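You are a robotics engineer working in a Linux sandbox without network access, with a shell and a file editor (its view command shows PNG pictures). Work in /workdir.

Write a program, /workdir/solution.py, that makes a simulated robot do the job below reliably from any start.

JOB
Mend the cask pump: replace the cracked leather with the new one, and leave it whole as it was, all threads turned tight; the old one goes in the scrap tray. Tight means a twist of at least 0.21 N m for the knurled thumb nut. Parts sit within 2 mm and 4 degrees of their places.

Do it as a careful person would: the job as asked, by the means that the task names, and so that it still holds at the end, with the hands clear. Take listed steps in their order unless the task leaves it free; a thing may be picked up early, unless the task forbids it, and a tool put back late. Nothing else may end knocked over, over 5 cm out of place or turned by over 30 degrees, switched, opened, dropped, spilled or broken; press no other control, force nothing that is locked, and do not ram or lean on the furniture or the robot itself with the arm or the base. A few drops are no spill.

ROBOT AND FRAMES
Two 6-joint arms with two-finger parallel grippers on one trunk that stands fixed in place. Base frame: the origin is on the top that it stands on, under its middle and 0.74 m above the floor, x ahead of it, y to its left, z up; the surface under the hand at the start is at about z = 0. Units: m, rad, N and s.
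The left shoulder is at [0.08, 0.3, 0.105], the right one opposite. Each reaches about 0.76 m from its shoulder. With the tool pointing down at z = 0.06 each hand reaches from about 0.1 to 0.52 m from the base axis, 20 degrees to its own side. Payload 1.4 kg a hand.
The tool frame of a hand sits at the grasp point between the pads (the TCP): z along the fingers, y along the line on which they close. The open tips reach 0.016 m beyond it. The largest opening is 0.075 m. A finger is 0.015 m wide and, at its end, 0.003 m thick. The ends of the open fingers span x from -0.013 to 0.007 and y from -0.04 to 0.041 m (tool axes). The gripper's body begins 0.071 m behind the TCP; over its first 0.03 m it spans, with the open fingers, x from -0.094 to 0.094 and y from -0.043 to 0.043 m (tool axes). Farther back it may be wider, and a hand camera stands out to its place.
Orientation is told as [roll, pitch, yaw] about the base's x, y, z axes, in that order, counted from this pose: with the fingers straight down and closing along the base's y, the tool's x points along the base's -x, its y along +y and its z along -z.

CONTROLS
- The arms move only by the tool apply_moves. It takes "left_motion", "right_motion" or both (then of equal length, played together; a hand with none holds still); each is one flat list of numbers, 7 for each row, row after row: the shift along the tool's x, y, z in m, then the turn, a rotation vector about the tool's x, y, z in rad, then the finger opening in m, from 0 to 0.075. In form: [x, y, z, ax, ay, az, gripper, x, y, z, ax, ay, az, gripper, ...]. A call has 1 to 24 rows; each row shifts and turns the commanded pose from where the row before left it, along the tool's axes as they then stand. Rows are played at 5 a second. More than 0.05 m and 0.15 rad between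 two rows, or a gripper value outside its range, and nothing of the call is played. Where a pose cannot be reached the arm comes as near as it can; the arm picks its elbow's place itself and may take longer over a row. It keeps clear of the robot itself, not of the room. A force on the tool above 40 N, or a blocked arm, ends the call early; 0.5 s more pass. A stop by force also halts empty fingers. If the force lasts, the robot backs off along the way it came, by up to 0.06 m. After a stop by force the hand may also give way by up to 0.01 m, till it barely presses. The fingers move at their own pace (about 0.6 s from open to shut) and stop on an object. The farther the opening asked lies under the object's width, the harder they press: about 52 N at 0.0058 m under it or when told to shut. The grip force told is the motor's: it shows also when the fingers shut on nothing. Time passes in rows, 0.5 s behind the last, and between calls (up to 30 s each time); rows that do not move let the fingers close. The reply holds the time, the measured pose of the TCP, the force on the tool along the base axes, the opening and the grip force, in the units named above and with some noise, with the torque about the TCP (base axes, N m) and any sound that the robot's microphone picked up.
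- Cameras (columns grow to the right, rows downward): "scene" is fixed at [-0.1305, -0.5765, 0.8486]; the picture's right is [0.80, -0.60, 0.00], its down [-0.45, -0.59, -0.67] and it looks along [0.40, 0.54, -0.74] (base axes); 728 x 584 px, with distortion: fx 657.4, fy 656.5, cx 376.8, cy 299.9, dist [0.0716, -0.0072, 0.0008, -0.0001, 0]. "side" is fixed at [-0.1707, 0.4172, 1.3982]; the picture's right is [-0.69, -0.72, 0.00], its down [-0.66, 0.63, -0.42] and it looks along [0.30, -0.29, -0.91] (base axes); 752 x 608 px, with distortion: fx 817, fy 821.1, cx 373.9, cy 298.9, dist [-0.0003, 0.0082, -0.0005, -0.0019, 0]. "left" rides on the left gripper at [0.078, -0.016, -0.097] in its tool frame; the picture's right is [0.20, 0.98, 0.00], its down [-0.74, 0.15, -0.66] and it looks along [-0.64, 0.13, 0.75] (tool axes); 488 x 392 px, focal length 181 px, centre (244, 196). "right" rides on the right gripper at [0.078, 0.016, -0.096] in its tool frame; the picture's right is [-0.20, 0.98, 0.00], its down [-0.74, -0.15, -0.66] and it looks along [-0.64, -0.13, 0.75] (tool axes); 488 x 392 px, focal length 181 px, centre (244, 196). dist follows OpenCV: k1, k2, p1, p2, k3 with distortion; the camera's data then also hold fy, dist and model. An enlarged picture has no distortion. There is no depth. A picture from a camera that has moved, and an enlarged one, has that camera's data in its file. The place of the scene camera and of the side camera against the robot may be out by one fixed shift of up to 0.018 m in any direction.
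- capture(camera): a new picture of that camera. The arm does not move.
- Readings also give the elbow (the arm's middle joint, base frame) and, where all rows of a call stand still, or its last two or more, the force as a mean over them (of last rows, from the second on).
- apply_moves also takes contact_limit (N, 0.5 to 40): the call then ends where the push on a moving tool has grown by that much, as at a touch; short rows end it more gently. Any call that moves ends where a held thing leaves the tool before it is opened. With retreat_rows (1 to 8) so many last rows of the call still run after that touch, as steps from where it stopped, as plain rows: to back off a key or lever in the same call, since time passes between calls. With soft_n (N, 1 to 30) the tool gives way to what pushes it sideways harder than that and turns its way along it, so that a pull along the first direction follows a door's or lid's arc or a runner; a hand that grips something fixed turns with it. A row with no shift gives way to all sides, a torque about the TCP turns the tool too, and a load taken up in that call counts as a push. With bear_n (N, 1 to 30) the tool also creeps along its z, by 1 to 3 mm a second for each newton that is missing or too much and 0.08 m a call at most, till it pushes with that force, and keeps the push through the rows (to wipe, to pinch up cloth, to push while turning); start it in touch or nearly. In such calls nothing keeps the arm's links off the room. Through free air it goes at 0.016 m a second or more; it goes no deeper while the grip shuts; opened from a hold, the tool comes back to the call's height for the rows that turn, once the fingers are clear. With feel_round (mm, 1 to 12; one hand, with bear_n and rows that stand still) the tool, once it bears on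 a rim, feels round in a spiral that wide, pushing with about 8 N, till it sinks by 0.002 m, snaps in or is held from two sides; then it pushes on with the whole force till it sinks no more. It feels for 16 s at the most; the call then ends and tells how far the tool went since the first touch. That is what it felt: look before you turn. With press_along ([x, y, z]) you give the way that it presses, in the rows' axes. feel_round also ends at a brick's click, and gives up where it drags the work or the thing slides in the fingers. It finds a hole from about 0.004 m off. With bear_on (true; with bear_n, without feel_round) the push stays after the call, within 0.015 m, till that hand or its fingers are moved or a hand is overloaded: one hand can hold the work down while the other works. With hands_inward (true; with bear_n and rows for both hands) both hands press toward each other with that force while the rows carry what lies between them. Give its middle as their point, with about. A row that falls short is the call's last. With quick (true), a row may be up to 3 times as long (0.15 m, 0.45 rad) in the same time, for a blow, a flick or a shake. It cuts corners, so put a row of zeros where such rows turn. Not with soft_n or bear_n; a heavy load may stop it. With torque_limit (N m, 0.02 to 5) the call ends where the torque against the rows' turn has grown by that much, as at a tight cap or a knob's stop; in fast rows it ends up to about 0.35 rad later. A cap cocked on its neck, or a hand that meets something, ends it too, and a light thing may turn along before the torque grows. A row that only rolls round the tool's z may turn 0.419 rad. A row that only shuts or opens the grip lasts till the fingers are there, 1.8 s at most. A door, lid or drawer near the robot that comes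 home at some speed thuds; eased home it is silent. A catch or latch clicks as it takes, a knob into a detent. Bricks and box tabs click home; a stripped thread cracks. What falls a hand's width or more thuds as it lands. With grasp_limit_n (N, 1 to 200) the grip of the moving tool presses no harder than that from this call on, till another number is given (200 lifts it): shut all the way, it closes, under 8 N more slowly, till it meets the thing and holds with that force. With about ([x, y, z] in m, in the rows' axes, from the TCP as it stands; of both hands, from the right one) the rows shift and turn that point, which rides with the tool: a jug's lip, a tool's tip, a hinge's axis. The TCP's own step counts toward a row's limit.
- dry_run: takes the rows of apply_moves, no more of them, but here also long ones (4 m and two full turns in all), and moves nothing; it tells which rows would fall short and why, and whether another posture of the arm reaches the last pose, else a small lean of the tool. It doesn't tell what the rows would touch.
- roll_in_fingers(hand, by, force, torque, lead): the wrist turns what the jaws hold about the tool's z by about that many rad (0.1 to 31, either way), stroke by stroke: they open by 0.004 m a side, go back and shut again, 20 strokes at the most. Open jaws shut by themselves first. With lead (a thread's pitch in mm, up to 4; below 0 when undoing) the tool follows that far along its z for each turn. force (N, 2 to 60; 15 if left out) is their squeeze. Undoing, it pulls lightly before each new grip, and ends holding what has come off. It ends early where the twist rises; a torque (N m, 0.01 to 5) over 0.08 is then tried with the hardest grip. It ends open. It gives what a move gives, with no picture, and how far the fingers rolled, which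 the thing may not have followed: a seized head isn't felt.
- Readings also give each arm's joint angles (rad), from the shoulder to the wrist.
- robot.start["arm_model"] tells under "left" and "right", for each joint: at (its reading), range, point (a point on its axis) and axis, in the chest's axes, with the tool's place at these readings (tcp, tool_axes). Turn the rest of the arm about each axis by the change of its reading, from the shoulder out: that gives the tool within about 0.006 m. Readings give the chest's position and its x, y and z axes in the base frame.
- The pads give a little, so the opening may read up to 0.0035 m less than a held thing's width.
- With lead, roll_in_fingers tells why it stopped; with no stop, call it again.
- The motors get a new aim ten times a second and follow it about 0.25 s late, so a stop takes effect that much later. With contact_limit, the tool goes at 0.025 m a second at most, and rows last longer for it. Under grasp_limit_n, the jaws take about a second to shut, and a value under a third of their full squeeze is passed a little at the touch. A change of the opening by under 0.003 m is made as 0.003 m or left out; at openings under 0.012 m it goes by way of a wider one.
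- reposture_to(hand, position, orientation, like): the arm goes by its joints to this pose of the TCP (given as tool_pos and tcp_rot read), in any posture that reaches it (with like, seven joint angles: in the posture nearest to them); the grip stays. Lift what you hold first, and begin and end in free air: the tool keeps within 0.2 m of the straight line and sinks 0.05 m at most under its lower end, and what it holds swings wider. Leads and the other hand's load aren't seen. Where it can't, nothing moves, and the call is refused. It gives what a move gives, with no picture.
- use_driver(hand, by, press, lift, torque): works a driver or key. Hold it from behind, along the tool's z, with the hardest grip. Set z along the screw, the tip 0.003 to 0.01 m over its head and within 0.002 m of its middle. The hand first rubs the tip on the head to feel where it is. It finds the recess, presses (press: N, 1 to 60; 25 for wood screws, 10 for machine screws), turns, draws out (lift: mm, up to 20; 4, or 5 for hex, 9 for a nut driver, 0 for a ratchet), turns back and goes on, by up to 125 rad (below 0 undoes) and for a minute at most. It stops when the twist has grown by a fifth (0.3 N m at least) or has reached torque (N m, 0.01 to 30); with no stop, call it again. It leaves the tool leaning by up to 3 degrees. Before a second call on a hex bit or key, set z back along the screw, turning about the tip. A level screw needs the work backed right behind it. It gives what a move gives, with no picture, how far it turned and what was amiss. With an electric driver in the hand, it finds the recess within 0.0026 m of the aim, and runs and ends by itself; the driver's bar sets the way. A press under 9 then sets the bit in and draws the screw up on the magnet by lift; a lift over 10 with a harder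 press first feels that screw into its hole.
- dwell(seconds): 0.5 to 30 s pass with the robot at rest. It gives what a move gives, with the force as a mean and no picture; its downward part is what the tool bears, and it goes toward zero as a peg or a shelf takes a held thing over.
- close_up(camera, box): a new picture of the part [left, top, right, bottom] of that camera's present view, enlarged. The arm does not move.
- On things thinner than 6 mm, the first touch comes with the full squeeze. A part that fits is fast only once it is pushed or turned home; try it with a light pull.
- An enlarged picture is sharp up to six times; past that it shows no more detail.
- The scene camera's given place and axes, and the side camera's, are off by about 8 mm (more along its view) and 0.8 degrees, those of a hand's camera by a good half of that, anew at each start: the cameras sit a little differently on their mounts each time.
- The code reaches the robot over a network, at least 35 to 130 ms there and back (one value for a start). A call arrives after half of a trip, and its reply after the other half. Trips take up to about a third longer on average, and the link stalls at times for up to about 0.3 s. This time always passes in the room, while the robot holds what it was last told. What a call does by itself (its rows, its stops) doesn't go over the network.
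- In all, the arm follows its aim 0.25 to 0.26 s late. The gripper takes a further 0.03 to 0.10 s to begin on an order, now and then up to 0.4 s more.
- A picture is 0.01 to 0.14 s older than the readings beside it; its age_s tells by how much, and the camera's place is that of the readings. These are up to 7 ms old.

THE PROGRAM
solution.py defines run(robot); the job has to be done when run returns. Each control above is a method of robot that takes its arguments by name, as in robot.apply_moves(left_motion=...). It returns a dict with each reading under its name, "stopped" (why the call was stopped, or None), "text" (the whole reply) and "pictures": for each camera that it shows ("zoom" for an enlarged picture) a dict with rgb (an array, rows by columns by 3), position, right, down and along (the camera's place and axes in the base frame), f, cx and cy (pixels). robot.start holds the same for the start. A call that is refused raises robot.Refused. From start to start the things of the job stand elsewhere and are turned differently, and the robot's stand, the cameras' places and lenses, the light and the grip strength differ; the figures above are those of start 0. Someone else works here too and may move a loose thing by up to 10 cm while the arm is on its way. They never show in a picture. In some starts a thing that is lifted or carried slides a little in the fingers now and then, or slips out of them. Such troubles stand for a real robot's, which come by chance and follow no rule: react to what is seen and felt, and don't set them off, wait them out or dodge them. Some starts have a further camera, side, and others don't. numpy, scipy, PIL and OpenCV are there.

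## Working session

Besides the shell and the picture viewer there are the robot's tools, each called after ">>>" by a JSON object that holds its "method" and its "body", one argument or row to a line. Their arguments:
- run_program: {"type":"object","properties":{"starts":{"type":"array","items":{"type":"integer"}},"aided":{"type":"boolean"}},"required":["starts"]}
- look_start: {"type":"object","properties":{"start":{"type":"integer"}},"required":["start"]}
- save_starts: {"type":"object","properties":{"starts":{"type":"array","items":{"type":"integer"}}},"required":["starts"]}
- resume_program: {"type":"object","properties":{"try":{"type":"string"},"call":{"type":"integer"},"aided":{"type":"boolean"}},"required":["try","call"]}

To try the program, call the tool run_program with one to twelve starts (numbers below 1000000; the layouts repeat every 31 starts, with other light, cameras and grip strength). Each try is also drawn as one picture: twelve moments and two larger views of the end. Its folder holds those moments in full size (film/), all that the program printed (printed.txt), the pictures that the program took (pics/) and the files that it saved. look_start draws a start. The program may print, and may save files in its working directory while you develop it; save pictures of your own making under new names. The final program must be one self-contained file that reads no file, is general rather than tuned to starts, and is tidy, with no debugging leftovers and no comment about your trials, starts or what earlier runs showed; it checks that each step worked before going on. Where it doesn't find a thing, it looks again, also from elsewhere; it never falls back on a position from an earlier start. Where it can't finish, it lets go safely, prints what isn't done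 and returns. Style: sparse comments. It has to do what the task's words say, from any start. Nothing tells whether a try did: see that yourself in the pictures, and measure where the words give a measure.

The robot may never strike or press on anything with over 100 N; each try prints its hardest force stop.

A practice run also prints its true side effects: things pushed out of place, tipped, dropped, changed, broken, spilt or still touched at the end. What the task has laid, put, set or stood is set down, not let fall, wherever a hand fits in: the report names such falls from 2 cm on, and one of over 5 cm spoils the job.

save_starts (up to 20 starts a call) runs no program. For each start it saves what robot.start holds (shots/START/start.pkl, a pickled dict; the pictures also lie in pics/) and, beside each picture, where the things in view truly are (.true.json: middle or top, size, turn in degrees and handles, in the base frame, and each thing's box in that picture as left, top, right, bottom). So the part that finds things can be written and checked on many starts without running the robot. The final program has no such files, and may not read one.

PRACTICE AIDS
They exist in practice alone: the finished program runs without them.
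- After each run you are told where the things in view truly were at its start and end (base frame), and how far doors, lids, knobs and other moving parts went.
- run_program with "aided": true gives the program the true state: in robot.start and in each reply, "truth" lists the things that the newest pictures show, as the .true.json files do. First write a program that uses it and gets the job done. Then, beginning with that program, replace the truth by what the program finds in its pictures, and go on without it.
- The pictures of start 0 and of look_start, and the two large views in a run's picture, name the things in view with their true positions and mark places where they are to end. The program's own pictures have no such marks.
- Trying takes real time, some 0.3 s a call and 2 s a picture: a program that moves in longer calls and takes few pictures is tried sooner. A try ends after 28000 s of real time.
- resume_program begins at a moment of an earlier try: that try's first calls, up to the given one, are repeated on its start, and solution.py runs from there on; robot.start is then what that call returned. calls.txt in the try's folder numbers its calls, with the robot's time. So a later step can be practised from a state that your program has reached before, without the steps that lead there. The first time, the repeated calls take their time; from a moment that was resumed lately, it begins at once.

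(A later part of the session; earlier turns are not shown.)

```bash
cd /workdir && cat src/e_arm.py src/d_kin.py src/a_geom.py
```

```text
# ---------------------------------------------------------------- cameras and arms

OPEN = 0.075
FRICTION = np.array([8, 5, 6, 12, 11.5, 13.5]) * 1e-3
FRICTION_BY_LOAD = np.array([2.4, 2.4, 2.4, 7, 7, 7]) * 1e-3
SAG = np.array([0, 3, -5.5, -3, 0, 0]) * 1e-3
GIVE = np.array([12.5, 12.5, 12.5, 100, 100, 100]) * 1e-3
LEVERS = np.array([0.3, 0.3, 0.3, 0.24, 0.17, 0.08])
MOUNT_DOUBT = spread(0.0025, 0.0025, 0.0055, [0.005] * 3)
LOCAL_DOUBT = spread([0.0009] * 3, [0.003] * 3)


class Camera:
    def __init__(self, robot, name):
        self.robot, self.name = robot, name
        self.wide = Picture(robot.start["pictures"][name])
        self.origin, self.before = np.eye(4), None

    def camera(self):
        return self.origin @ self.wide.told

    def picture(self, points=None):
        """A new picture; with points, one enlarged to hold them."""
        if points is None:
            return Picture(self.robot.capture(camera=self.name)["pictures"][self.name])
        uv, size = self.wide.project(apply(inv(self.camera()), points)), self.wide.size
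        half = np.clip((np.ptp(uv, axis=0) / size).max(), 1 / 6, 1) * size / 2
        middle = np.clip((uv.max(0) + uv.min(0)) / 2, half, size - half)
        part = np.round(np.r_[middle - half, middle + half]).astype(int).tolist()
        return Picture(self.robot.close_up(camera=self.name, box=part)["pictures"]["zoom"])


class Arm(Camera):
    """Poses are true ones in the pump's frame; `error` holds what pictures have told about the readings:
    a shift and turn of the foot, joint offsets, and a last small part that only holds near the newest picture."""

    def __init__(self, robot, name):
        super().__init__(robot, name)
        self.side = 1 if name == "left" else -1
        self.chain = Chain(self.side, robot.start["arm_model"][name]["point"][0])
        self.read(robot.start)
        self.aim, self.command, self.grip = self.q.copy(), self.chain.forward(self.q), OPEN
        self.held, self.partner, self.payload, self.rows_played = None, None, 0.0, 0
        self.mount = self.told_mount = inv(self.chain.forward(self.q)) @ self.wide.told
        self.error, self.mount_quality = np.zeros(18), 0.6
        self.doubt = block_diag(spread([0.016] * 3, 0.004, 0.004, 0.015, 0.006, 0.009, 0.006, [0.04] * 3), LOCAL_DOUBT)
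        self.seen_at, self.trim = self.q.copy(), np.zeros((2, 6))

    def read(self, reply):
        n = self.name
        told = pose(Rotation.from_euler("xyz", reply[n + "_tcp_rot"]).as_matrix() @ DOWN, reply[n + "_tool_pos"])
        self.reply, self.q = reply, self.chain.inverse(told)
        self.width, self.squeeze = reply[n + "_grip_width"], reply[n + "_finger_force"]
        self.force, self.torque = np.array(reply[n + "_wrist_force"]), np.array(reply[n + "_torque"])

    def foot(self):
        return apply(self.origin, self.chain.foot)

    def stand(self, error):
        return self.origin @ shift(*self.chain.foot) @ nudge(error[:6]) @ shift(*-self.chain.foot)

    def backlash(self, lag):
        return np.array([-0.0035 * np.tanh(3 * lag[0] / FRICTION[0]), 0, 0, 0, 0, 0])

    def joints(self, error=None):
        error = self.error if error is None else error
        return self.q + self.backlash(self.aim - self.q) + error[6:12]

    def tool(self, error=None, joints=None):
        error = self.error if error is None else error
        joints = self.joints(error) if joints is None else joints
        return self.stand(error) @ self.chain.forward(joints) @ nudge(error[12:])

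    def solve(self, T):
        return self.chain.inverse(inv(self.stand(self.error)) @ T @ inv(nudge(self.error[12:])))

    def balls(self, joints=None, width=None):
        """Balls (x, y, z, radius) that cover the hand, and others that cover the arm."""
        joints = self.joints() if joints is None else joints
        stalk = np.linspace((-16, -4 * self.side, -122, 10), (88, -18 * self.side, -108, 20), 8) * MM
        hand = np.vstack([hand_balls(width or max(self.width, self.grip)), stalk])
        hand[:, :3] = apply(self.tool(joints=joints), hand[:, :3])
        P = apply(self.stand(self.error), self.chain.frames(joints)[1])
        links = np.vstack([P[0] + UP * 0.02, P[0] + UP * 0.055, np.linspace(P[1], P[2], 7), np.linspace(P[2], P[3], 7)])
        return hand, np.c_[links, [0.036, 0.042] + [0.05] * 14]

    def hand(self, T):
        return [(FINGERS[s], T @ shift(0, s * self.width / 2)) for s in SIGNS] + [(PALM, T)]

    def parts(self):
        _, P, axes = self.chain.frames(self.joints())
        ways = [(P[k + 1] - P[k]) / norm(P[k + 1] - P[k]) for k in (1, 2)]
        links = [(LINK, pose(np.c_[axes[1], np.cross(z, axes[1]), z], p)) for z, p in zip(ways, P[1:])]
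        return self.hand(self.tool()) + [(solids, self.stand(self.error) @ T) for solids, T in (*links, (FOOT, shift(*P[0])))]

    def camera(self):
        return self.tool() @ self.mount

    def picture(self, points=None):
        picture = super().picture(points)
        self.q = self.chain.inverse(picture.told @ inv(self.told_mount))
        return picture

    def find_mount(self):
        """Finds how the camera sits from the fingers in its picture."""
        picture = self.picture(apply(self.tool(), [(0, -0.06, 0.03), (0, 0.06, 0.03), (0, 0.065, -0.05), (0, -0.065, -0.05)]))
        fit = Fit(picture, lambda x: self.hand(inv(self.told_mount @ nudge(x))), MOUNT_DOUBT, 2)
        found = min(fit.quality(0), fit.quality(1)), self.told_mount @ nudge(fit.x)
        log("mount", self.name, round(found[0], 2), fit.x * 1000)
        self.mount_quality, self.mount = max((self.mount_quality, self.mount), found, key=SCORE)

    def take_command(self):
        """Sets the commanded pose to the one that is read, so that it is known."""
        T, q = self.chain.forward(self.q), self.q
        with suppress(self.robot.Refused):
            self.read(self.robot.reposture_to(hand=self.name, position=T[:3, 3].tolist(), like=np.insert(q, 2, 0).tolist(),
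                                              orientation=Rotation.from_matrix(T[:3, :3] @ DOWN).as_euler("xyz").tolist()))
            self.command, self.aim, self.rows_played = T, q, 0

    def send(self, aims, **options):
        """Plays motor aims, one a row."""
        rows = []
        for aim in aims:
            aim = np.clip(aim, LOW + 0.005, HIGH - 0.005)
            for n in range(2, 99):
                poses = [self.chain.forward(q) for q in np.linspace(self.aim, aim, n)]
                steps = [gap(np.eye(4), inv(A) @ B) for A, B in zip(poses, poses[1:])]
                if all(norm(step[:3]) < 0.04 and norm(step[3:]) < 0.145 for step in steps):
                    break
            for T in poses[1:]:
                step = np.round(gap(np.eye(4), inv(self.command) @ T), 4)
                self.command = self.command @ nudge(step)
                rows.append([*step, self.grip])
            self.aim = aim
        self.rows_played += len(rows)
        for first in range(0, len(rows), 24):
            options[self.name + "_motion"] = np.ravel(rows[first:first + 24]).tolist()
            try:
                self.read(self.robot.apply_moves(**options))
                self.partner.read(self.reply)
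                stopped = self.reply["stopped"] or "out of reach" in self.reply["text"]
            except self.robot.Refused as refusal:
                stopped = refusal
            if stopped:
                log("STOP", self.name, stopped, [l for l in self.reply["text"].split("\n") if "out of reach" in l])
                self.command, self.aim = self.chain.forward(self.q), self.q
                self.take_command()
                if self.held and "left the tool" in str(stopped):
                    self.lose()
                return False
        return True

    def lose(self):
        thing = self.held
        thing.give(None)
        self.payload, self.trim = 0.0, 0 * self.trim
        raise Lost(thing, "slipped out")

    def drag(self, q, push=0.0):
        """How far friction holds each joint back, and how far weight pulls it off its aim."""
        own, load = self.chain.weights(q, self.payload - push)
        return [FRICTION + FRICTION_BY_LOAD * np.abs(own + load), SAG - GIVE * load] + self.trim

    @contextmanager
    def learning(self):
        """Learns the drag under the present load from a short move through free air."""
        before = self.q
        yield
        if self.payload:
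            friction, sag = self.drag(self.q)
            lag, step = self.aim - self.q - sag, self.q - before
            way = np.where(np.abs(step) > 0.002, np.sign(step), np.sign(lag) * (np.abs(lag) > friction))
            miss = np.clip(lag - way * friction, -friction, friction)
            self.trim = self.trim + 0.45 * miss * [way, np.abs(way)]
            log("trim", way, miss * np.abs(way) * LEVERS * 1000)

    def follow(self, path, rest=1, push=0.0, **options):
        """Moves through true joint angles, aiming ahead of each joint by what holds it back,
        and so that the fingertips bear down with `push` N."""
        aims, last = [], self.joints()
        friction, sag = self.drag(self.q)
        way = np.clip((self.aim - self.q - sag) / friction, -1, 1)
        for joints in path:
            way = np.clip(way + (joints - last) * LEVERS / 0.0003, -1, 1)
            friction, sag = self.drag(joints, push)
            aims.append(joints - self.error[6:12] - self.backlash(way * friction) + way * friction + sag)
            last = joints
        return self.send(aims + aims[-1:] * rest, **options)

    def line(self, T, pace=0.02, start=None):
        start = self.tool() if start is None else start
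        step = gap(start, T)
        n = int(max(norm(step[:3]) / pace, norm(step[3:]) / min(0.12, pace * 10))) + 1
        return [self.solve(moved(start, step * (i + 1) / n)) for i in range(n)]

    def move(self, T, pace=0.02, **options):
        return self.follow(self.line(T, pace), **options)

    def settle(self, T, within=0.001, tries=6, point=np.eye(4)):
        """Corrects the aim until the tool stands at T, judged at a point that rides with it."""
        for _ in range(tries):
            miss = gap(self.tool() @ point, T @ point)
            if norm(miss[:3]) < within and norm(miss[3:]) < 20 * within:
                break
            friction, sag = self.drag(self.q)
            need, lag = self.solve(T) - self.joints(), self.aim - self.q - sag
            ahead = np.sign(need) * np.clip(lag * np.sign(need), 0.7 * friction, (1.7 + self.payload / 6) * friction)
            aim = np.where(np.abs(need) * LEVERS > within / 4, self.q + need + ahead + sag, self.aim)
            with self.learning():
                self.send([aim, aim])
        return norm(gap(self.tool() @ point, T @ point)[:3])

    def bear(self, load):
        """Takes up a load (N), or hands it over, without moving."""
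        aim = self.aim - self.drag(self.q)[1]
        self.payload, self.trim = load, 0 * self.trim
        friction, sag = self.drag(self.q)
        aim = np.clip(aim, self.q - friction, self.q + friction) + sag
        if norm((aim - self.aim) * LEVERS) > 0.003:
            self.send(np.linspace(self.aim, aim, 5)[1:])

    def set_grip(self, width, **options):
        self.grip = width
        self.send([self.aim], **options)


def aimed(point, azimuth, tilt):
    """The tool at a point, leaning from straight down toward an azimuth."""
    return pose(rot(UP * azimuth) @ rot([0, -tilt, 0]) @ DOWN, point)


# ---------------------------------------------------------------- the arm's geometry

LOW = np.array([-2.583, -1.535, 0.035, -1.535, 0.035, -2.059])
HIGH = np.array([3.019, 2.059, 3.054, 1.535, 3.106, 2.059])
SHOULDER = np.array([0.02, 0.105])
UPPER_ARM, FOREARM, FOREARM_RISE, WRIST = 0.264, np.hypot(0.245, 0.06), np.arctan2(0.06, 0.245), 0.074
WRIST_IN_TOOL = np.array([-0.044, 0.0, -0.1663])
LEVEL_TOOL = np.array([[0.0, 0, 1], [0, 1, 0], [-1, 0, 0]])


class Chain:
    """One arm's kinematics in the base frame; side is 1 for the left arm and -1 for the right."""

    def __init__(self, side, foot):
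        self.side, self.foot = side, np.array([foot[0], foot[1], 0.0])

    def frames(self, q):
        """The tool's pose, a point on each joint and each joint's axis."""
        s = self.side
        out = np.array([np.cos(q[0]), -s * np.sin(q[0]), 0])
        across = np.array([-out[1], out[0], 0])
        fore, pitch = q[1] + q[2] - np.pi / 2 - FOREARM_RISE, q[1] + q[2] + q[3] - np.pi / 2
        shoulder = self.foot + SHOULDER[0] * out + SHOULDER[1] * UP
        elbow = shoulder + UPPER_ARM * (np.sin(q[1]) * out + np.cos(q[1]) * UP)
        bend = elbow + FOREARM * (np.cos(fore) * out - np.sin(fore) * UP)
        ahead, top = np.cos(pitch) * out - np.sin(pitch) * UP, np.sin(pitch) * out + np.cos(pitch) * UP
        wrist = bend + WRIST * ahead
        R = np.array([ahead, across, top]).T @ rot([0, 0, s * (q[4] - np.pi / 2)]) @ rot([-s * q[5], 0, 0]) @ LEVEL_TOOL
        points = np.array([self.foot, shoulder, elbow, bend, wrist, wrist])
        axes = np.array([-s * UP, across, across, across, s * top, -s * R[:, 2]])
        return pose(R, wrist - R @ WRIST_IN_TOOL), points, axes

    def forward(self, q):
        return self.frames(q)[0]

    def jacobian(self, q):
        T, points, axes = self.frames(q)
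        return np.vstack([np.cross(axes, T[:3, 3] - points).T, axes.T])

    def weights(self, q, payload):
        """The torques of the arm's own weight and of a payload (N) on the joints."""
        T, P, axes = self.frames(q)
        centres = np.array([(P[1] + P[2]) / 2, (P[2] + P[3]) / 2, P[4], *apply(T, [(-0.035, 0, -0.09), (0.004, 0, 0.01)])])
        levers = np.einsum("mjc,jc->mj", np.cross(UP, centres[:, None] - P), axes)
        levers *= np.arange(6) <= np.array([[1], [2], [4], [5], [5]])
        return np.array([14.4, 9.6, 8.5, 6.9]) @ levers[:4], payload * levers[4]

    def inverse(self, T):
        s = self.side
        wrist = apply(T, WRIST_IN_TOOL) - self.foot
        azimuth = heading(wrist)
        R = rot(-UP * azimuth) @ T[:3, :3] @ LEVEL_TOOL.T
        pitch = np.arctan2(-R[2, 0], R[0, 0])
        x, z = np.array([norm(wrist[:2]) - WRIST * np.cos(pitch), wrist[2] + WRIST * np.sin(pitch)]) - SHOULDER
        fold = (x * x + z * z - UPPER_ARM ** 2 - FOREARM ** 2) / (2 * UPPER_ARM * FOREARM)
        fold = np.arccos(np.clip(fold, -1, 1))
        raised = np.arctan2(x, z) - np.arctan2(FOREARM * np.sin(fold), UPPER_ARM + FOREARM * np.cos(fold))
        elbow = fold + FOREARM_RISE
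        return np.array([-s * azimuth, raised, elbow, pitch + np.pi / 2 - raised - elbow,
                         np.pi / 2 + s * np.arcsin(np.clip(R[1, 0], -1, 1)), s * np.arctan2(R[1, 2], R[1, 1])])


def joint_room(q):
    """How far the joints are from their ends and the elbow from straight."""
    return min((q - LOW).min(), (HIGH - q).min(), (q[2] - FOREARM_RISE - 0.2) / 3, (1.3 - abs(q[4] - np.pi / 2)))

"""Mends the cask pump: nuts off, barrel off, leathers swapped, barrel on, nuts tight."""
from contextlib import contextmanager, suppress
from itertools import product
from operator import itemgetter

import cv2
import numpy as np
from scipy.linalg import block_diag
from scipy.ndimage import maximum_filter
from scipy.spatial import ConvexHull
from scipy.spatial.distance import cdist
from scipy.spatial.transform import Rotation

MM = 0.001
DEG = np.pi / 180
UP = np.array([0.0, 0.0, 1.0])
DOWN = np.diag([-1.0, 1.0, -1.0])
SCORE = itemgetter(0)


class Trouble(Exception):
    """A step could not be done."""


class Lost(Trouble):
    """A thing isn't where it was thought to be."""

    def __init__(self, thing, what):
        super().__init__(f"the {thing.name} {what}")
        self.thing = thing


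class OutOfReach(Lost):
    """No hand gets at a thing."""


# ---------------------------------------------------------------- poses

def rot(v):
    return cv2.Rodrigues(np.array(v, float))[0]


def rotvec(R):
    v = np.array([R[2, 1] - R[1, 2], R[0, 2] - R[2, 0], R[1, 0] - R[0, 1]]) / 2
    s, c = norm(v), (R[0, 0] + R[1, 1] + R[2, 2] - 1) / 2
    if c < -0.9:
        return Rotation.from_matrix(R[:3, :3]).as_rotvec()
    return v if s < 1e-9 else v * np.arctan2(s, c) / s


def norm(v):
    return float(np.sqrt(np.dot(v, v)))


def pose(R=None, p=(0, 0, 0)):
    T = np.eye(4)
    if R is not None:
        T[:3, :3] = R[:3, :3]
    T[:3, 3] = p
    return T


def shift(x=0.0, y=0.0, z=0.0):
    return pose(p=(x, y, z))


def spin(angle):
    return pose(rot(UP * angle))


def raised(T, height):
    return shift(z=height) @ T


def nudge(x):
    return pose(rot(x[3:6]), x[:3])


def inv(T):
    return pose(T[:3, :3].T, -T[:3, :3].T @ T[:3, 3])


def apply(T, points):
    return np.asarray(points) @ T[:3, :3].T + T[:3, 3]


def gap(A, B):
    """Shift and turn from pose A to pose B, along the outer axes."""
    return np.concatenate([B[:3, 3] - A[:3, 3], rotvec(B[:3, :3] @ A[:3, :3].T)])


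def moved(T, x):
    return pose(rot(x[3:6]) @ T[:3, :3], T[:3, 3] + x[:3])


def heading(v):
    return float(np.arctan2(v[1], v[0]))


def wrap(angle):
    return (angle + np.pi) % (2 * np.pi) - np.pi


def lean(T):
    return float(np.arccos(np.clip(T[2, 2], -1, 1)))


def box(middle, *half):
    return middle + np.array(list(product((1, -1), repeat=3))) * half


def spread(*sigmas):
    return np.diag(np.square(np.hstack(sigmas), dtype=float))
```

```bash
cd /workdir && cat src/g_find.py; cat dev/harness.py dev/build.py dev/final.py
```

```text
# ---------------------------------------------------------------- finding things

GRID = 0.004
WORKPLACE = np.array([0.35, 0.0, 0.0])
LEAFLET_YAWS, LEAFLET_XS, LEAFLET_YS = np.arange(-42, 43, 6) * DEG, np.arange(0.1, 0.9, 0.01), np.linspace(0.79, -0.79, 159)


def spots(picture, camera, thing, middle, reach, before=None):
    """Points near `middle` where the picture has patches like the thing's, the likeliest first.
    With an earlier picture, only patches count that have changed since."""
    steps = np.arange(-reach, reach, GRID)
    grid = np.stack(np.meshgrid(middle[0] + steps, middle[1] + steps, 0.0), -1)[:, :, 0]

    def from_above(picture, height):
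        uv = picture.project(apply(inv(camera), grid + UP * height * MM))
        tints, shown = sample(picture.tints, np.clip(uv, -9, 9999)), picture.shows(uv)
        light = np.median(tints[shown], axis=0) - TINTS[0] if shown.any() else 0
        return tints - light, shown

    score = 0
    for look, height, radius in thing.marks:
        tints, shown = from_above(picture, height)
        own, table = (np.exp(-np.square(tints - TINTS[k]).sum(-1) / 0.06) for k in (LOOKS.index(look), 0))
        patch = shown * np.maximum(own - table, 0) / (own + table + 0.05)
        if before:
            patch *= np.clip(np.linalg.norm(tints - from_above(before, height)[0], axis=-1) / 0.08 - 0.5, 0, 1)
        score += sum(s * cv2.GaussianBlur(patch, (0, 0), k * radius * MM / GRID) for s, k in ((1, 0.55), (-1, 1.3)))
    peaks = (score == maximum_filter(score, 7)) & (score > 0.03)
    return (grid[peaks] + UP * thing.marks[0][1] * MM)[np.argsort(-score[peaks])]


def leaflet_votes(picture, camera, scene):
    """How well the leaflet's figures show, for each turn about the base and each place in cm after that turn."""
    pairs = []
    for corners in FIGURES:
        for a, b in zip(np.array(corners), np.roll(corners, -1, 0)):
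            out = 1.2 * (b - a)[::-1] * [1, -1] / norm(b - a)
            pairs += [(p + out, p - out) for p in np.linspace(a, b, int(norm(b - a) / 2) + 2)[1:-1]]
    column, row = np.round(pairs).astype(int).T[..., None]
    coarse = np.stack(np.meshgrid(*(np.arange(2, size, 4) for size in picture.size)), -1)
    clear = np.isinf(cast(scene, picture.rays(coarse.reshape(-1, 2)))[0]).reshape(coarse.shape[:2])
    blue = np.log(cv2.GaussianBlur(picture.smooth[..., 2], (0, 0), 1.2) + 14)
    blue[cv2.resize(np.uint8(clear), blue.shape[::-1]) == 0] = np.nan
    y, up = np.meshgrid(np.linspace(1, -1, 201), np.linspace(1, 0, 31))
    strip, slide, scores = np.stack([-0.098 + 0.149 * up, y, 0.257 * up], -1), np.arange(len(LEAFLET_YS)), []
    for yaw, x in product(LEAFLET_YAWS, LEAFLET_XS):
        uv = picture.project(apply(inv(camera) @ spin(yaw) @ shift(x), strip))
        outer, inner = np.where(picture.shows(uv), sample(blue, np.clip(uv, -9, 9999)), np.nan)[row, column + slide]
        votes = np.clip((outer - inner) / 0.25, -1, 1)
        scores.append(np.nansum(votes, 0) / np.sqrt(len(votes) * (np.isfinite(votes).sum(0) + 1)))
    scores = np.maximum(scores, 0).reshape(len(LEAFLET_YAWS), len(LEAFLET_XS), -1) ** 2
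    return 0.3 * scores + 0.7 * maximum_filter(scores, (1, 5, 3))


class Finder(World):
    votes = 0.0

    def scene(self, camera, but):
        parts = [(thing.shape(), thing.pose()) for thing in self.known(but)] + self.arms[0].parts() + self.arms[1].parts()
        return [(solids, inv(camera) @ T) for solids, T in parts]

    def floor(self, point, but):
        """The height of what lies under a point."""
        top = max(point[2], BOARD_TOP + 0.02)
        below = [(thing.solids, shift(-point[0], -point[1], -top) @ thing.T)
                 for thing in self.known(but) if thing in (self.base, self.tray)]
        return max(top - cast(below, -UP[None])[0][0], 0.0)

    def guesses(self, thing, eye, spot):
        """The ways in which a thing may lie so that it is seen from `eye` at a spot."""
        for (angle, side), level in product(thing.rests, (0, BOARD_TOP, SEAT_Z)):
            lying = pose(rot([0, angle * DEG, 0])) @ spin(-side * DEG) @ shift(*-thing.middle(np.eye(4)))
            height = -apply(lying, thing.points)[:, 2].min()
            point = eye + (spot - eye) * (eye[2] - level - height) / (eye[2] - spot[2])
            floor = self.floor(point, thing)
            if abs(floor - level) < 0.012:
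                yaws = 1 if angle % 180 == 0 and isinstance(thing, (Nut, Leather)) else thing.yaws
                yield [shift(*point[:2], floor + height) @ spin(2 * np.pi * k / yaws) @ lying for k in range(yaws)]

    def match(self, picture, camera, thing, groups, sigma, loose, tip=0.005):
        """How well the best of these guesses fits, and its pose."""
        others, best = self.scene(camera, thing), (0.0, None)

        def fitted(T, sigma, turn):
            fit = Fit(picture, lambda x: [(thing.solids, inv(camera) @ T @ nudge(x)), *others],
                      thing.resting(sigma, turn, loose, tip, T))
            framed = picture.shows(picture.project(apply(fit.scene[0][1], thing.points))).mean()
            whole = len(Outline(picture, fit.scene[:1], 1).uv) / max(framed, 0.1)
            return fit.quality(0, max((len(fit.hits) + whole) / 2.1, 20), thing.faint(T)), T @ nudge(fit.x)

        for group in groups:
            if best[0] < 0.93:
                rough = sorted((fitted(T, sigma, 2.5 / thing.yaws) for T in group), key=SCORE, reverse=True)
                best = max(best, rough[0], *(fitted(T, sigma / 2, 0.08) for _, T in rough[:2]), key=SCORE)
        log_match(picture, camera, thing, best)
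        return best

    def spot(self, eye, thing, middle, reach):
        """Searches one camera's view for a thing; gives how well it fits, and its pose or None."""
        picture = eye.picture(box(middle * [1, 1, 0] + UP * thing.size / 3, reach, reach, thing.size / 3))
        camera = eye.camera()
        points = spots(picture, camera, thing, middle, reach, thing in self.nuts and eye.before)[:40]
        best = (thing.proof, None)
        if not len(points):
            return best
        rays = apply(inv(camera), points)
        far = np.linalg.norm(rays, axis=1)
        met, look = cast(self.scene(camera, thing), rays / far[:, None])
        free = (met > far - 0.12) & ~np.isin(look, PALE + [LOOKS.index(name) for name in ("hole", "hand", "brass")])
        for point in points[free][:5]:
            picture = eye.picture(box(point, 0.6 * thing.size + 0.04))
            groups = self.guesses(thing, eye.camera()[:3, 3], point)
            found = self.match(picture, eye.camera(), thing, groups, 0.003 + thing.size / 9, 0.001 + thing.size / 100, 0.008)
            best = max(best, found, key=SCORE)
            if best[0] > thing.proof + 0.17:
                break
        return best

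    def eyes(self, point):
        """Sets of cameras, one after another, each ready to look at a point."""
        yield self.cameras
        for arm in self.nearest_arms(point):
            poses = sorted(self.sights(arm, point * [1, 1, 0], 0.4, 0.04, (5, 20, 35)), key=lambda T: T[0, 3])
            for T in poses[:1] + poses[1:][-1:]:
                self.rest(arm.partner)
                self.travel(arm, T)
                yield [arm, *self.cameras]

    def candidates(self, thing, middle, reaches):
        for eyes in self.eyes(middle):
            for reach in reaches:
                quality, T = max((self.spot(eye, thing, middle, reach) for eye in eyes), key=SCORE)
                if T is not None:
                    yield quality, T
        raise Lost(thing, "can't be found")

    def nearest_arms(self, point):
        return sorted(self.arms, key=lambda arm: norm(arm.foot() - point))

    def face(self, point, reach, arms=None):
        """Brings a hand's camera close to a point; gives that arm."""
        for arm in arms or self.nearest_arms(point):
            poses = [] if arm.held else self.sights(arm, point, reach, 0.035)
            if poses:
                if not arms:
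                    self.rest(arm.partner)
                arm.grip = OPEN
                self.travel(arm, poses[0])
                return arm
        return None

    def at_home(self, thing, last):
        """Looks whether a thing that was last over the pump is on its place there, perhaps askew."""
        homes = [T for T in thing.homes if norm(T[:2, 3] - last[:2]) < 0.04 and last[2] > SEAT_Z - 0.01]
        if not homes:
            return False
        thing.T, thing.missing = homes[-1], False
        arm = self.face(thing.T[:3, 3], 0.14 + thing.size)
        if not arm:
            return False
        self.look(arm)
        for sigma, loose, tip in ((0.002, 0.002, 0.03), (0.008, 0.004, 0.15)):
            quality, T = self.match(arm.picture(thing.surround(0.03)), arm.camera(), thing, [homes], sigma, loose, tip)
            if quality > 0.7:
                thing.T = T
                return self.look(arm, {thing: thing.resting(0.002, 0.02, 0.002, 0.02)}, thing.surround(0.04))
        return False

    def find(self, thing):
        """Finds a thing anew, beginning where it was last, and makes sure of it from close by."""
        last = thing.T[:3, 3]
        if self.at_home(thing, last):
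            return
        thing.missing = True
        self.stand_back()
        for first, T in self.candidates(thing, last, (0.17, 0.45)):
            point = thing.middle(T)
            thing.T, thing.missing = thing.settled(T, self.floor(point, thing)), False
            arm = self.face(point, 0.17 + thing.size)
            if not arm:
                return
            groups = [[thing.T], *self.guesses(thing, point + UP, point)]
            quality, T = self.match(arm.picture(thing.surround(0.03)), arm.camera(), thing, groups, 0.008, 0.002)
            if 0.7 * quality + 0.3 * first > thing.proof:
                thing.T = thing.settled(T, self.floor(thing.middle(T), thing))
                return
            thing.missing = True

    def note_leaflet(self, eyes):
        """Adds these cameras' votes for the leaflet's pose; tells whether it is sure."""
        for eye in eyes:
            self.votes += leaflet_votes(eye.picture(), inv(self.mast.T) @ eye.camera(), self.scene(eye.camera(), self.leaflet))
        yaw, x, y = np.unravel_index(self.votes.argmax(), self.votes.shape)
        if self.votes.max() > 0.25:
            self.leaflet.T = self.mast.T @ spin(LEAFLET_YAWS[yaw]) @ shift(LEAFLET_XS[x], LEAFLET_YS[y])
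            log_leaflet(self)
        return self.votes.max() > 0.7

    def draw_back(self, arm):
        """Up and back from the start, after a swing toward the middle if that leaves more room."""
        def way(swing):
            aside = arm.joints() + [swing, 0, 0, 0, 0, 0]
            path = [*np.linspace(arm.joints(), aside, 5), *np.linspace(aside, np.r_[aside[0], REST[1:]], 16)]
            return min(self.room(arm, joints, enough=0.012) for joints in path[6:]) - 0.1 * swing, path

        arm.follow(max(map(way, (0, 0.08, 0.16, 0.24)), key=SCORE)[1])

    def find_pump(self):
        """Looks before and after drawing the arms back, and makes the pump's frame the common one."""
        parts = [(self.base, np.eye(4)), (self.barrel, self.barrel.homes[0]), *zip(self.nuts, STUDS)]
        whole = [Solid(apply(T, solid.points) / MM, LOOKS[solid.look], solid.traced) for thing, T in parts for solid in thing.solids]
        pump = Thing("pump", whole, marks=[("green", 45, 35), ("board", 24, 70), ("brass", 130, 28)], proof=0.45)
        seen = {eye: self.spot(eye, pump, WORKPLACE, 0.4) for eye in self.cameras}
        pump.T = max(seen.values(), key=SCORE)[1]
        self.things.append(pump)
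        self.note_leaflet(self.cameras + self.arms)
        for arm in self.arms:
            self.draw_back(arm)
        self.note_leaflet(self.cameras + self.arms)
        seen = {eye: max(seen[eye], self.spot(eye, pump, WORKPLACE, 0.4), key=SCORE) for eye in self.cameras}
        pump.T = max(seen.values(), key=SCORE)[1]
        if pump.T is None:
            pump.T = next(self.candidates(pump, WORKPLACE, (0.4,)))[1]
        self.things.remove(pump)
        for eye in self.cameras + self.arms:
            T = seen.get(eye, (0, None))[1]
            T = pump.T if T is None or norm(gap(T, pump.T)) > 0.15 else T
            eye.origin = inv(shift(*T[:2 if eye in self.arms else 3, 3]) @ spin(heading(T[:3, 0])))
        for thing in self.known():
            thing.T = self.arms[0].origin @ thing.T
        for thing, T in parts:
            thing.T = T

    def find_leaflet(self):
        """The drawn-back hands are above its top, so they may swing round to look for it."""
        sure = self.note_leaflet([])
        for arm, turn in product(self.arms, (-0.4, -0.8, REST[0])):
            if not sure:
                arm.follow(np.linspace(arm.joints(), np.r_[turn, REST[1:3], 1.45, REST[4:]], 6), rest=2)
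                sure = self.note_leaflet([arm, *self.cameras])

    def calibrate(self, arm):
        """Learns an arm's error from pictures of the pump, the first of them from afar."""
        for reach, room in ((0.36, 0.07), (0.24, 0.035)):
            for T in self.sights(arm, UP * SEAT_Z, reach, room)[:8:2]:
                self.travel(arm, T)
                if self.look(arm, {self.barrel: self.barrel.resting(0.0005, 0.005)}):
                    break
            else:
                raise Trouble(f"the {arm.name} hand's camera doesn't find the pump")
        self.rest(arm)

    def look_round(self):
        for arm in self.arms:
            arm.take_command()
            arm.find_mount()
        self.find_pump()
        self.find_leaflet()
        for arm in self.arms:
            arm.find_mount()

    def survey(self):
        self.stand_back()
        for arm in self.arms:
            self.calibrate(arm)
        for eye in self.cameras:
            eye.before = eye.picture(box(np.zeros(3), 0.35, 0.45, 0))
        for thing in (self.tray, self.new):
            thing.T = thing.settled(next(self.candidates(thing, np.zeros(3), (0.4,)))[1])
import pickle,base64,time,zlib,traceback
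np.set_printoptions(precision=1,suppress=True,linewidth=190)
class Spy:
    def __init__(s,r): s.r=r;s.n=0;s.truth={};s.start=r.start;s.Refused=r.Refused;s.t=0
    def __getattr__(s,k):
        def f(**kw):
            s.n+=1;o=getattr(s.r,k)(**kw);s.t=o.get('t',s.t)
            if k in('capture','close_up'): s.truth=o.get('truth',[])
            else:
                x=[l for l in o['text'].split('\n') if not l.startswith(('left','right','chest','t:','stop'))]
                if x and k=='apply_moves': log('TEXT',x)
            return o
        return f
LOGF=[]
def log(*a):
    if not LOGF: LOGF.append(open('log.txt','w'))
    print(f'[{SPY.n} {SPY.t:.0f}s]',*a,file=LOGF[0],flush=True)
def vs_truth(t,P):
    if not SPY.truth or JOB.C is None or P is None or JOB.base.T is None: return ''
    V=np.vstack([x.points for x in t.solids]);c=apply(P,(V.min(0)+V.max(0))/2)
    tr=[x for x in SPY.truth if t.name in x['name'] and 'centre' in x]
    if not tr: return ''
    x=min(tr,key=lambda x:norm(x['centre']-JOB.C-c));return f" err{(c+JOB.C-x['centre'])*1000} true tilt {x['tilt']}"
def overlay(name,line,hits,flip=True):
    im=cv2.resize(line.picture.rgb[...,::-1],None,fx=1.5,fy=1.5)
    for uv,h in zip(line.uv,hits): cv2.circle(im,tuple(((uv+.5)*1.5).astype(int).tolist()),1,(0,255,0) if h else (0,0,255),-1)
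    cv2.imwrite(f'{name}{SPY.n:04d}.jpg',im[::-1,::-1] if im.shape[1]<800 else im,[cv2.IMWRITE_JPEG_QUALITY,80])
def log_look(arm,fit,doubts,seen):
    s=''
    for k,t in enumerate(doubts):
        P=inv(fit.scene[0][1])@fit.scene[k+1][1]
        s+=f' | {t.name} q{fit.quality(k+1):.2f}/{(fit.line.thing==k+1).sum()} d{fit.x[18+6*k:24+6*k]*1000} at{P[:3,3]*1000} lean {lean(P)/DEG:.1f}'+vs_truth(t,P)
    log('look',arm.name[0],'OK' if seen else 'FAIL',f'q{fit.quality():.2f}/{(fit.line.thing==0).sum()}',gap(arm.tool(),arm.tool(arm.error+fit.x[:18]))[:3]*1000,s)
    if not seen or 'sight' not in [f.name for f in traceback.extract_stack()] or SPY.n%10==0: overlay('fit',fit.line,fit.hits)
def log_match(picture,camera,thing,best):
    q,T=best
    if T is None: return log('match',thing.name,'none')
    log('match',thing.name,'from',camera[:3,3]*1000,f'q{q:.2f} at',T[:3,3]*1000,f'lean {lean(T)/DEG:.0f} yaw {heading(T[:3,0])/DEG:.0f}',vs_truth(thing,T))
    l=Outline(picture,[(thing.solids,inv(camera)@T),*JOB.scene(camera,thing)],1);o,g=l.measure(2);overlay('match',l,(abs(o)<1.3)&(g>.2))
def log_leaflet(j):
    T=inv(j.mast.T)@j.leaflet.T;log('leaflet',round(j.votes.max(),2),T[:2,3]*1000,round(heading(T[:3,0])/DEG),[(t["centre"], t["yaw"] + 90) for t in SPY.start.get("truth", []) if t["name"] == "leaflet"])
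def log_trouble(e): log('TROUBLE',e,[f'{f.name}:{f.lineno}' for f in traceback.extract_tb(e.__traceback__)])
def state(job):
    T=[(t.T,t.hand and t.hand.name,t.width) for t in job.things]
    A=[{k:v for k,v in vars(a).items() if k not in('robot','chain','wide','reply','partner','held','before')}|dict(before=a.before and dict(rgb=cv2.imencode('.png',a.before.rgb)[1],f=a.before.f,cx=a.before.centre[0]+.5,cy=a.before.centre[1]+.5,right=a.before.told[:3,0],down=a.before.told[:3,1],along=a.before.told[:3,2],position=a.before.told[:3,3])) for a in job.arms+job.cameras]
    H=[{**{k:v for k,v in vars(t).items() if k not in('job','nut','arm')},'arm':t.arm and t.arm.name} for t in job.threads]
    S={k:v for k,v in SPY.start.items() if k!='pictures'};S['pictures']={k:{**v,'rgb':np.zeros_like(v['rgb'])} for k,v in SPY.start['pictures'].items()}
    return dict(T=T,A=A,H=H,S=S,n=SPY.n,C=job.C)
def run(robot):
    global SPY,JOB
    SPY=Spy(robot);first=0
    if RESUME:
        first,st=RESUME[0],pickle.loads(zlib.decompress(base64.b64decode(RESUME[1])));SPY.start=st['S'];SPY.n=st['n']
        JOB=job=Job(SPY);job.C=st['C'];arms={a.name:a for a in job.arms}
        for a,d in zip(job.arms+job.cameras,st['A']): vars(a).update(d)
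        for a in job.cameras: a.before=Picture({**a.before,'rgb':cv2.imdecode(a.before['rgb'],1)})
        for t,d in zip(job.threads,st['H']): vars(t).update(d);t.arm=arms.get(t.arm);t.nut.errand=any_way_round(t.stud),[t.arm],[t.tilt]
        for t,(T,h,w) in zip(job.things,st['T']): t.T,t.hand,t.width,t.parked=T,arms.get(h),w,T is not None and T[2,3]<.003
    else:
        JOB=job=Job(SPY);job.C=None
        for t in SPY.start.get('truth',[]):
            if t['name']=='pump barrel': job.C=(np.array(t['centre'])+[.018,0,0])*[1,1,0]
    try:
        for k,step in enumerate(job.steps()):
            if k<first: continue
            if k>LAST: break
            log('STEP',k,step.__name__,f'cpu {time.process_time():.0f}');k or job.look_round();job.persist(step)
            open(f'state{k+1}.pkl','wb').write(zlib.compress(pickle.dumps(state(job))))
        log('ALL DONE');print('ALL DONE')
    except Exception as e:
        log_trouble(e);print('GAVE UP',repr(e));job.give_up()
# usage: build.py [aided] [last=N] [resume=run:step]
import sys,glob,base64,pickle,zlib
o=dict(a.split('=') if '=' in a else (a,1) for a in sys.argv[1:])
s=''.join(open(f).read() for f in sorted(glob.glob('src/[a-z]_*.py')))+open('dev/harness.py').read()
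R=None
if 'resume' in o:
    r,k=o['resume'].split(':');b=open(f'runs/{r}/state{k}.pkl','rb').read();R=(int(k),base64.b64encode(b));print('resume at call',pickle.loads(zlib.decompress(b))['n'])
s+=f"\nRESUME={R!r}\nAIDED={'aided' in o}\nLAST={o.get('last',99)}\n"
if 'extra' in o: s+=open(o['extra']).read()
open('solution.py','w').write(s)
import glob,re
s=''.join(open(f).read() for f in sorted(glob.glob('src/[a-z]_*.py')))
s=''.join(l for l in s.splitlines(True) if not re.match(r'\s*log(_\w+)?\(',l))
open('solution.py','w').write(s);compile(s,'solution.py','exec');print(len(s.splitlines()),'lines')
```

```bash
cd /workdir && cat dev/t20.py dev/xdrop.py dev/sl.sh dev/lg.sh dev/ed.py dev/lib.py | head -150
```

```text
# kinematic dry run of the whole job on true layouts; args: mode seed layouts...
exec(open('dev/lib.py').read())
import traceback
from multiprocessing import Pool
cv2.setNumThreads(1)
MODE,SEED=sys.argv[1],int(sys.argv[2])
def one(s):
    global log,log_trouble,print
    r=Fake(s);r.Refused=KeyError;j=Job(r);O=shift(*-r.C);out=[];rng=np.random.default_rng(s+100*SEED);t0=time.time();worst=[(1,'')]
    def log(*a):
        if a[0] in(('take','strokes') if MODE=='plain' else ('take',) if MODE=='move' else ('turn up',)): out.append(' '.join(str(x) for x in a if not isinstance(x,np.ndarray)).replace(' leather','').replace('left','L').replace('right','R').replace('take ',''))
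    def log_trouble(e):
        out.append(f'!!{e} {traceback.extract_tb(e.__traceback__)[-1].name}')
        if 'free way' in str(e):
            L=list(traceback.walk_tb(e.__traceback__))[-1][0].f_locals
            out.append(str([(np.round(q,2).tolist(),round(x*1000+3)) for q,x in L['ends']])+'/'.join(f.name for f in traceback.extract_tb(e.__traceback__)));raise e
    for a in j.arms+j.cameras: a.origin=O
    def at(n,d=90): t=r.tr[n];return O@shift(*t['centre'][:2])@spin((t['yaw']+d)*DEG)
    j.mast.T=O;j.base.T=np.eye(4);j.barrel.T=j.barrel.homes[0];j.leaflet.T=at('leaflet')@nudge(rng.normal(size=6)*[.01,.01,0,0,0,.04]-[.008,0,0,0,0,0]);j.tray.T=at('scrap tray');j.new.T=at('new leather')
    for n,T in zip(j.nuts,STUDS): n.T=T
    for a in j.arms:
        a.error[6:12]=rng.normal(size=6)*[.005,.005,.005,.04,.04,.04];a.q=a.aim=REST-a.error[6:12]
        def follow(path,rest=1,a=a,**k):
            names=[f.name for f in traceback.extract_stack()]
            if not a.held: a.width=a.grip
            if 'travel' not in names:
                near=min(j.known(j.base,j.tray),key=lambda t:norm(gap(t.pose(),a.tool())[:3])-.6*t.size*(t is j.barrel))
                for q in path: worst[0]=min(worst[0],(round(j.room(a,q,ignore=a.held or near)*1000,1),'/'.join(names[-4:-1])+' '+(a.held or near).name+' vs '+min(j.known(a.held or near),key=lambda t:distance(np.vstack(a.balls(q)),t.solids,t.pose(),.1)-.02*(t in(j.leaflet,j.mast))).name))
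            elif a.held and MODE=='drop' and a.held is VICTIM and not DONE:
                DONE.append(1);t=a.held;a.q=a.aim=path[len(path)//2]-a.error[6:12];t.give(None)
                while True:
                    ang=rng.choice([90,180] if t in j.nuts else [91] if t is j.barrel else [180]);T=t.touching(shift(*(t.T[:2,3]+rng.normal(size=2)*.06))@spin(rng.uniform(0,7))@pose(rot([0,ang*DEG,0])))
                    if clear(t,T): break
                t.T=T;out.append(f'DROP {ang} {T[:2,3]*1000}');a.width=0;raise Lost(t,'slipped')
            a.q=a.aim=path[-1]-a.error[6:12];return True
        def set_grip(w,a=a,**k): a.grip=w;a.width=w+.012*('grip' in [f.name for f in traceback.extract_stack()][-2])
        a.follow,a.set_grip,a.bear=follow,set_grip,lambda l:None
        a.settle=lambda T,*x,a=a,**k:a.move(T)*0
    def clear(t,T):
        P=np.c_[apply(T,t.points),np.zeros(len(t.points))]
        return all(distance(P,o.solids,o.pose(),.1)>.002 for o in j.known(t)) and j.floor(T[:3,3],t)==0 and norm(T[:3,3]-j.foot_near(T[:3,3]))>.12
    DONE=[];VICTIM=j.nuts[rng.integers(2)] if len(sys.argv)<4 or sys.argv[3].isdigit() else getattr(j,sys.argv[3])
    j.look=lambda *a,**k:True
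    def find(t):
        if not t.over_pump(): j.stand_back()
        if not j.face(t.middle(),.17+t.size): out.append('noface')
    j.find=find
    for th in j.threads:
        def unscrew(th=th): th.grip(th.low);th.turn(th.high-th.low);th.grip(th.low);th.heights=[THREAD]*9;th.turn(th.high-th.low);th.comes_off();j.lift(th.nut)
        def run_down(th=th): th.plan();th.set_on();th.turn(th.low-th.high);th.heights=[0]*9;th.grip(th.high);th.idle=[0];th.leave()
        def tighten(th=th): th.grip(th.high);th.leave();return True
        th.unscrew,th.run_down,th.tighten=unscrew,run_down,tighten
    def print(m):
        if out[-1:] and 'no hand' in out[-1] and 'no hand' in m: raise Trouble
    try:
        for step in (j.take_off_nuts,j.take_off_barrel,j.scrap_old_leather,j.seat_new_leather,j.refit_barrel,j.put_on_nuts,j.tighten_nuts,j.stand_back):
            if MODE=='move':
                for t in {'seat_new_leather':[j.new],'refit_barrel':[j.barrel],'put_on_nuts':j.nuts}.get(step.__name__,[]):
                    for _ in range(99):
                        T=shift(*rot(UP*rng.uniform(0,7))[0]*rng.uniform(.04,.1))@t.T@spin(rng.normal()*.4)
                        if clear(t,T): t.T=T;break
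            j.persist(step)
        res='ok'
    except Trouble as e: res='FAIL'
    del print
    return f'{s} {res} {time.time()-t0:.0f}s {worst[0][0]} {worst[0][1]} | '+'; '.join(dict.fromkeys(out))
with Pool() as p:
    for o in p.imap(one,[int(a) for a in sys.argv[3:] if a.isdigit()] or range(31)): print(o,flush=True)

_steps=Job.steps
def drop_steps(job):
    rng=np.random.default_rng(int(abs(job.arms[0].wide.told[0,3])*1e6)+SEED)
    def test(t,home):
        def go():
            if not done:
                job.fetch(t);arm=t.hand
                place=job.best_place(arm,t,inv(t.T),any_way_round(home) if t is not job.barrel else [home])[1]
                path=job.route(arm,arm.solve(raised(place,t.clearance)@inv(t.T)))
                k=int(len(path)*rng.uniform(*PART));arm.follow(path[:k+1:2]+[path[k]])
                done.append(1);arm.grip=OPEN;T=t.pose();arm.payload=0
                t.give(None);arm.follow(path[k::-1][:5],grasp_limit_n=200)
                log('DROP',t.name,T[:3,3]*1000);raise Lost(t,'was dropped')
            job.set_aside(t)
        done=[];n=SPY.n
        try: job.persist(go);print('RECOVERED',t.name,SPY.n-n,job.mishaps);log('RECOVERED');return True
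        except Trouble as e: print('FAILED',t.name,e);log('FAILED');job.give_up();return False
    def drops():
        for name,k in PLAN:
            t=job.nuts[int(name[3])] if name[:3]=='nut' else getattr(job,name)
            home=raised(STUDS[int(name[3])],STUD_TOP-NUT_Z) if name[:3]=='nut' else t.homes[0]
            for _ in range(k):
                if not test(t,home): break
    return _steps(job)[:UPTO]+[drops,job.stand_back]
Job.steps=drop_steps
#!/bin/bash
# short log
dev/lg.sh "$@" | grep -v "match.*none" | awk '!($3=="match" && $0~/ q0\.[0-4]/)' | sed -E 's/^\[([0-9]+) [0-9]+s\]/\1/; s/ from \[[^]]*\]//; s/ d\[[^]]*\]//; s/(q[0-9.]+\/[0-9]+) \[[^]]*\] \|/\1/; s/.persist:[0-9]+., //; s/:[0-9]{3,4}//g; s/'"'"'//g' | cut -c1-${W:-150} | uniq
#!/bin/bash
# brief log: lg.sh run [from to]
d=runs/$1; [ -d $d ] || d=$(ls -d runs/$1*|head -1)
awk -v a=${2:-0} -v b=${3:-99999} '{n=substr($1,2)+0; if(n>=a&&n<=b)print}' $d/log.txt | sed -E 's/ +/ /g; s/\[ /[/g; s/ \]/]/g; s/-0\. /0 /g; s/\. / /g; s/\.\]/]/g; s/true tilt/tt/'
def edit(p,*pairs):
    p='src/'+p if '/' not in p else p;s=open(p).read()
    for a,b in zip(pairs[::2],pairs[1::2]):
        assert s.count(a)==1,(p,s.count(a),a)
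        s=s.replace(a,b)
    open(p,'w').write(s)
def span(p,a,b,new):
    p='src/'+p if '/' not in p else p;s=open(p).read();i=s.index(a);j=s.index(b,i) if b else len(s)
    open(p,'w').write(s[:i]+new+s[j:])
import glob,json,pickle,time,sys
for f in sorted(glob.glob('src/[a-z]_*.py')): exec(compile(open(f).read(),f,'exec'))
_s=open('dev/pm.py').read();exec(_s[_s.index('def draw'):_s.index('FG=dict')])
np.set_printoptions(precision=1,suppress=True,linewidth=190)
log=lambda *a:None
log_leaflet=log_look=log_match=log_trouble=log
class Fake:
    def __init__(s,n):
        s.start=pickle.load(open(f'shots/{n}/start.pkl','rb'));s.tr={}
        for f in glob.glob(f'shots/{n}/pics/*.true.json'):
            for t in json.load(open(f))['things']: s.tr[t['name']]=t
        s.C=(np.array(s.tr['pump barrel']['centre'])+[.018,0,0])*[1,1,0]
    def capture(s,camera): return dict(pictures=s.start['pictures'])
    def close_up(s,camera,box):
        d=s.start['pictures'][camera];p=Picture(d);k=min(2.5,p.size[0]/(box[2]-box[0]))
        rgb=cv2.resize(p.rgb[box[1]:box[3],box[0]:box[2]],None,fx=k,fy=k,interpolation=cv2.INTER_CUBIC)
        return dict(pictures=dict(zoom={**d,'rgb':rgb,'dist':None,'f':d['f']*k,'cx':(d['cx']-box[0])*k,'cy':(d['cy']-box[1])*k}))
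import zlib
def load(run,k):
    st=pickle.loads(zlib.decompress(open(f'runs/{run}/state{k}.pkl','rb').read()))
    class R: start=st['S']
    job=Job(R);arms={a.name:a for a in job.arms}
    for a,d in zip(job.arms+job.cameras,st['A']): vars(a).update(d)
    for t,d in zip(job.threads,st['H']): vars(t).update(d);t.arm=arms.get(t.arm)
    for t,(T,h,w) in zip(job.things,st['T']): t.T,t.hand,t.width=T,arms.get(h),w
    return job
```

```bash
cd /workdir && export OMP_NUM_THREADS=1 OPENBLAS_NUM_THREADS=1 && timeout 560 python dev/t20.py plain 0 2>&1 | cut -c1-90 | head -40
```

```text
0 ok 13s 1  | strokes L 45 -115 -45 13.4; strokes R 45 40 110 10.4; barrel L 1.0 -60 65; c
1 ok 15s 1  | strokes L 45 -90 -40 7.0; strokes R 45 40 115 10.5; barrel L 0.99 -30 45; cr
2 ok 17s -2.6 leave/withdraw/move nut vs barrel | strokes L 45 -95 -40 8.4; strokes R 45 4
3 ok 15s 1  | strokes L 41 -95 -50 6.8; strokes R 45 40 130 13.8; barrel R 0.95 60 65; cra
4 ok 23s 1  | strokes L 45 -100 -45 10.3; strokes R 45 45 120 13.1; barrel L 1.0 -45 45; c
5 ok 18s 1  | strokes L 45 -100 -40 9.1; strokes R 45 40 115 11.1; barrel L 0.96 -30 45; c
6 ok 22s 1  | strokes L 45 -100 -40 8.9; strokes R 45 40 125 13.0; barrel R 0.96 60 65; cr
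7 ok 24s -2.6 leave/withdraw/move nut vs barrel | strokes L 45 -95 -40 8.4; strokes R 45 4
8 ok 17s 1  | strokes L 45 -110 -45 12.3; strokes R 45 45 110 12.0; barrel R 0.97 45 55; c
9 ok 15s 1  | strokes L 45 -95 -40 8.2; strokes R 45 40 115 11.5; barrel L 0.99 -30 55; cr
10 ok 19s 1  | strokes L 45 -95 -45 9.7; strokes R 45 45 110 12.5; barrel L 0.95 -45 65; c
11 ok 16s 1  | strokes L 45 -90 -40 7.7; strokes R 45 40 115 11.5; barrel L 0.95 -30 55; c
12 ok 12s 1  | strokes L 41 -90 -50 5.6; strokes R 45 40 135 14.5; barrel L 0.97 -30 45; c
13 ok 19s 1  | strokes L 45 -100 -45 10.5; strokes R 45 45 110 12.4; barrel L 0.95 -45 65;
14 ok 19s 1  | strokes L 45 -85 -40 6.9; strokes R 45 40 115 10.4; barrel L 0.99 -30 65; c
15 ok 26s 1  | strokes L 45 -105 -45 11.1; strokes R 45 45 115 12.7; barrel L 1.0 -45 65; 
16 ok 17s 1  | strokes L 45 -85 -40 6.9; strokes R 45 40 115 10.4; barrel L 0.99 -30 65; c
17 ok 15s 1  | strokes L 45 -95 -40 8.4; strokes R 45 40 115 11.5; barrel L 0.99 -30 55; c
18 ok 15s -2.6 leave/withdraw/move nut vs barrel | strokes L 45 -95 -45 9.2; strokes R 45 
19 ok 14s 1  | strokes L 45 -115 -45 12.7; strokes R 45 45 100 10.6; barrel R 0.98 45 55; 
20 ok 12s 1  | strokes L 45 -110 -45 12.1; strokes R 45 45 105 11.6; barrel L 0.99 -45 55;
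21 ok 24s -2.6 leave/withdraw/move nut vs barrel | strokes L 45 -100 -40 8.5; strokes R 45
22 ok 15s 1  | strokes L 45 -110 -45 12.5; strokes R 45 45 100 10.0; barrel R 0.98 45 55; 
23 ok 14s 1  | strokes L 45 -115 -45 12.7; strokes R 45 45 100 10.1; barrel R 0.99 45 55; 
24 ok 16s 1  | strokes L 45 -105 -40 10.0; strokes R 45 45 115 12.7; barrel L 1.0 -45 55; 
25 ok 21s 1  | strokes L 37 -110 -75 5.1; strokes R 45 45 135 15.9; barrel R 0.99 75 65; c
26 ok 25s 1  | strokes L 45 -105 -45 11.1; strokes R 45 45 120 13.6; barrel R 1.0 60 55; c
27 ok 23s 1  | strokes L 45 -105 -40 10.0; strokes R 45 45 110 12.2; barrel L 1.0 -45 55; 
28 ok 22s 1  | strokes L 45 -85 -40 6.9; strokes R 45 40 115 10.4; barrel L 0.99 -30 65; c
29 ok 17s 1  | strokes L 45 -115 -45 13.6; strokes R 45 40 110 10.3; barrel L 0.95 -60 65;
30 ok 20s 1  | strokes L 45 -110 -40 10.7; strokes R 45 45 115 12.7; barrel L 1.0 -45 55; 
```

```bash
cd /workdir && python dev/build.py && rm -rf dev/src_040 && cp -r src dev/src_040
```

```text
(no output)
```

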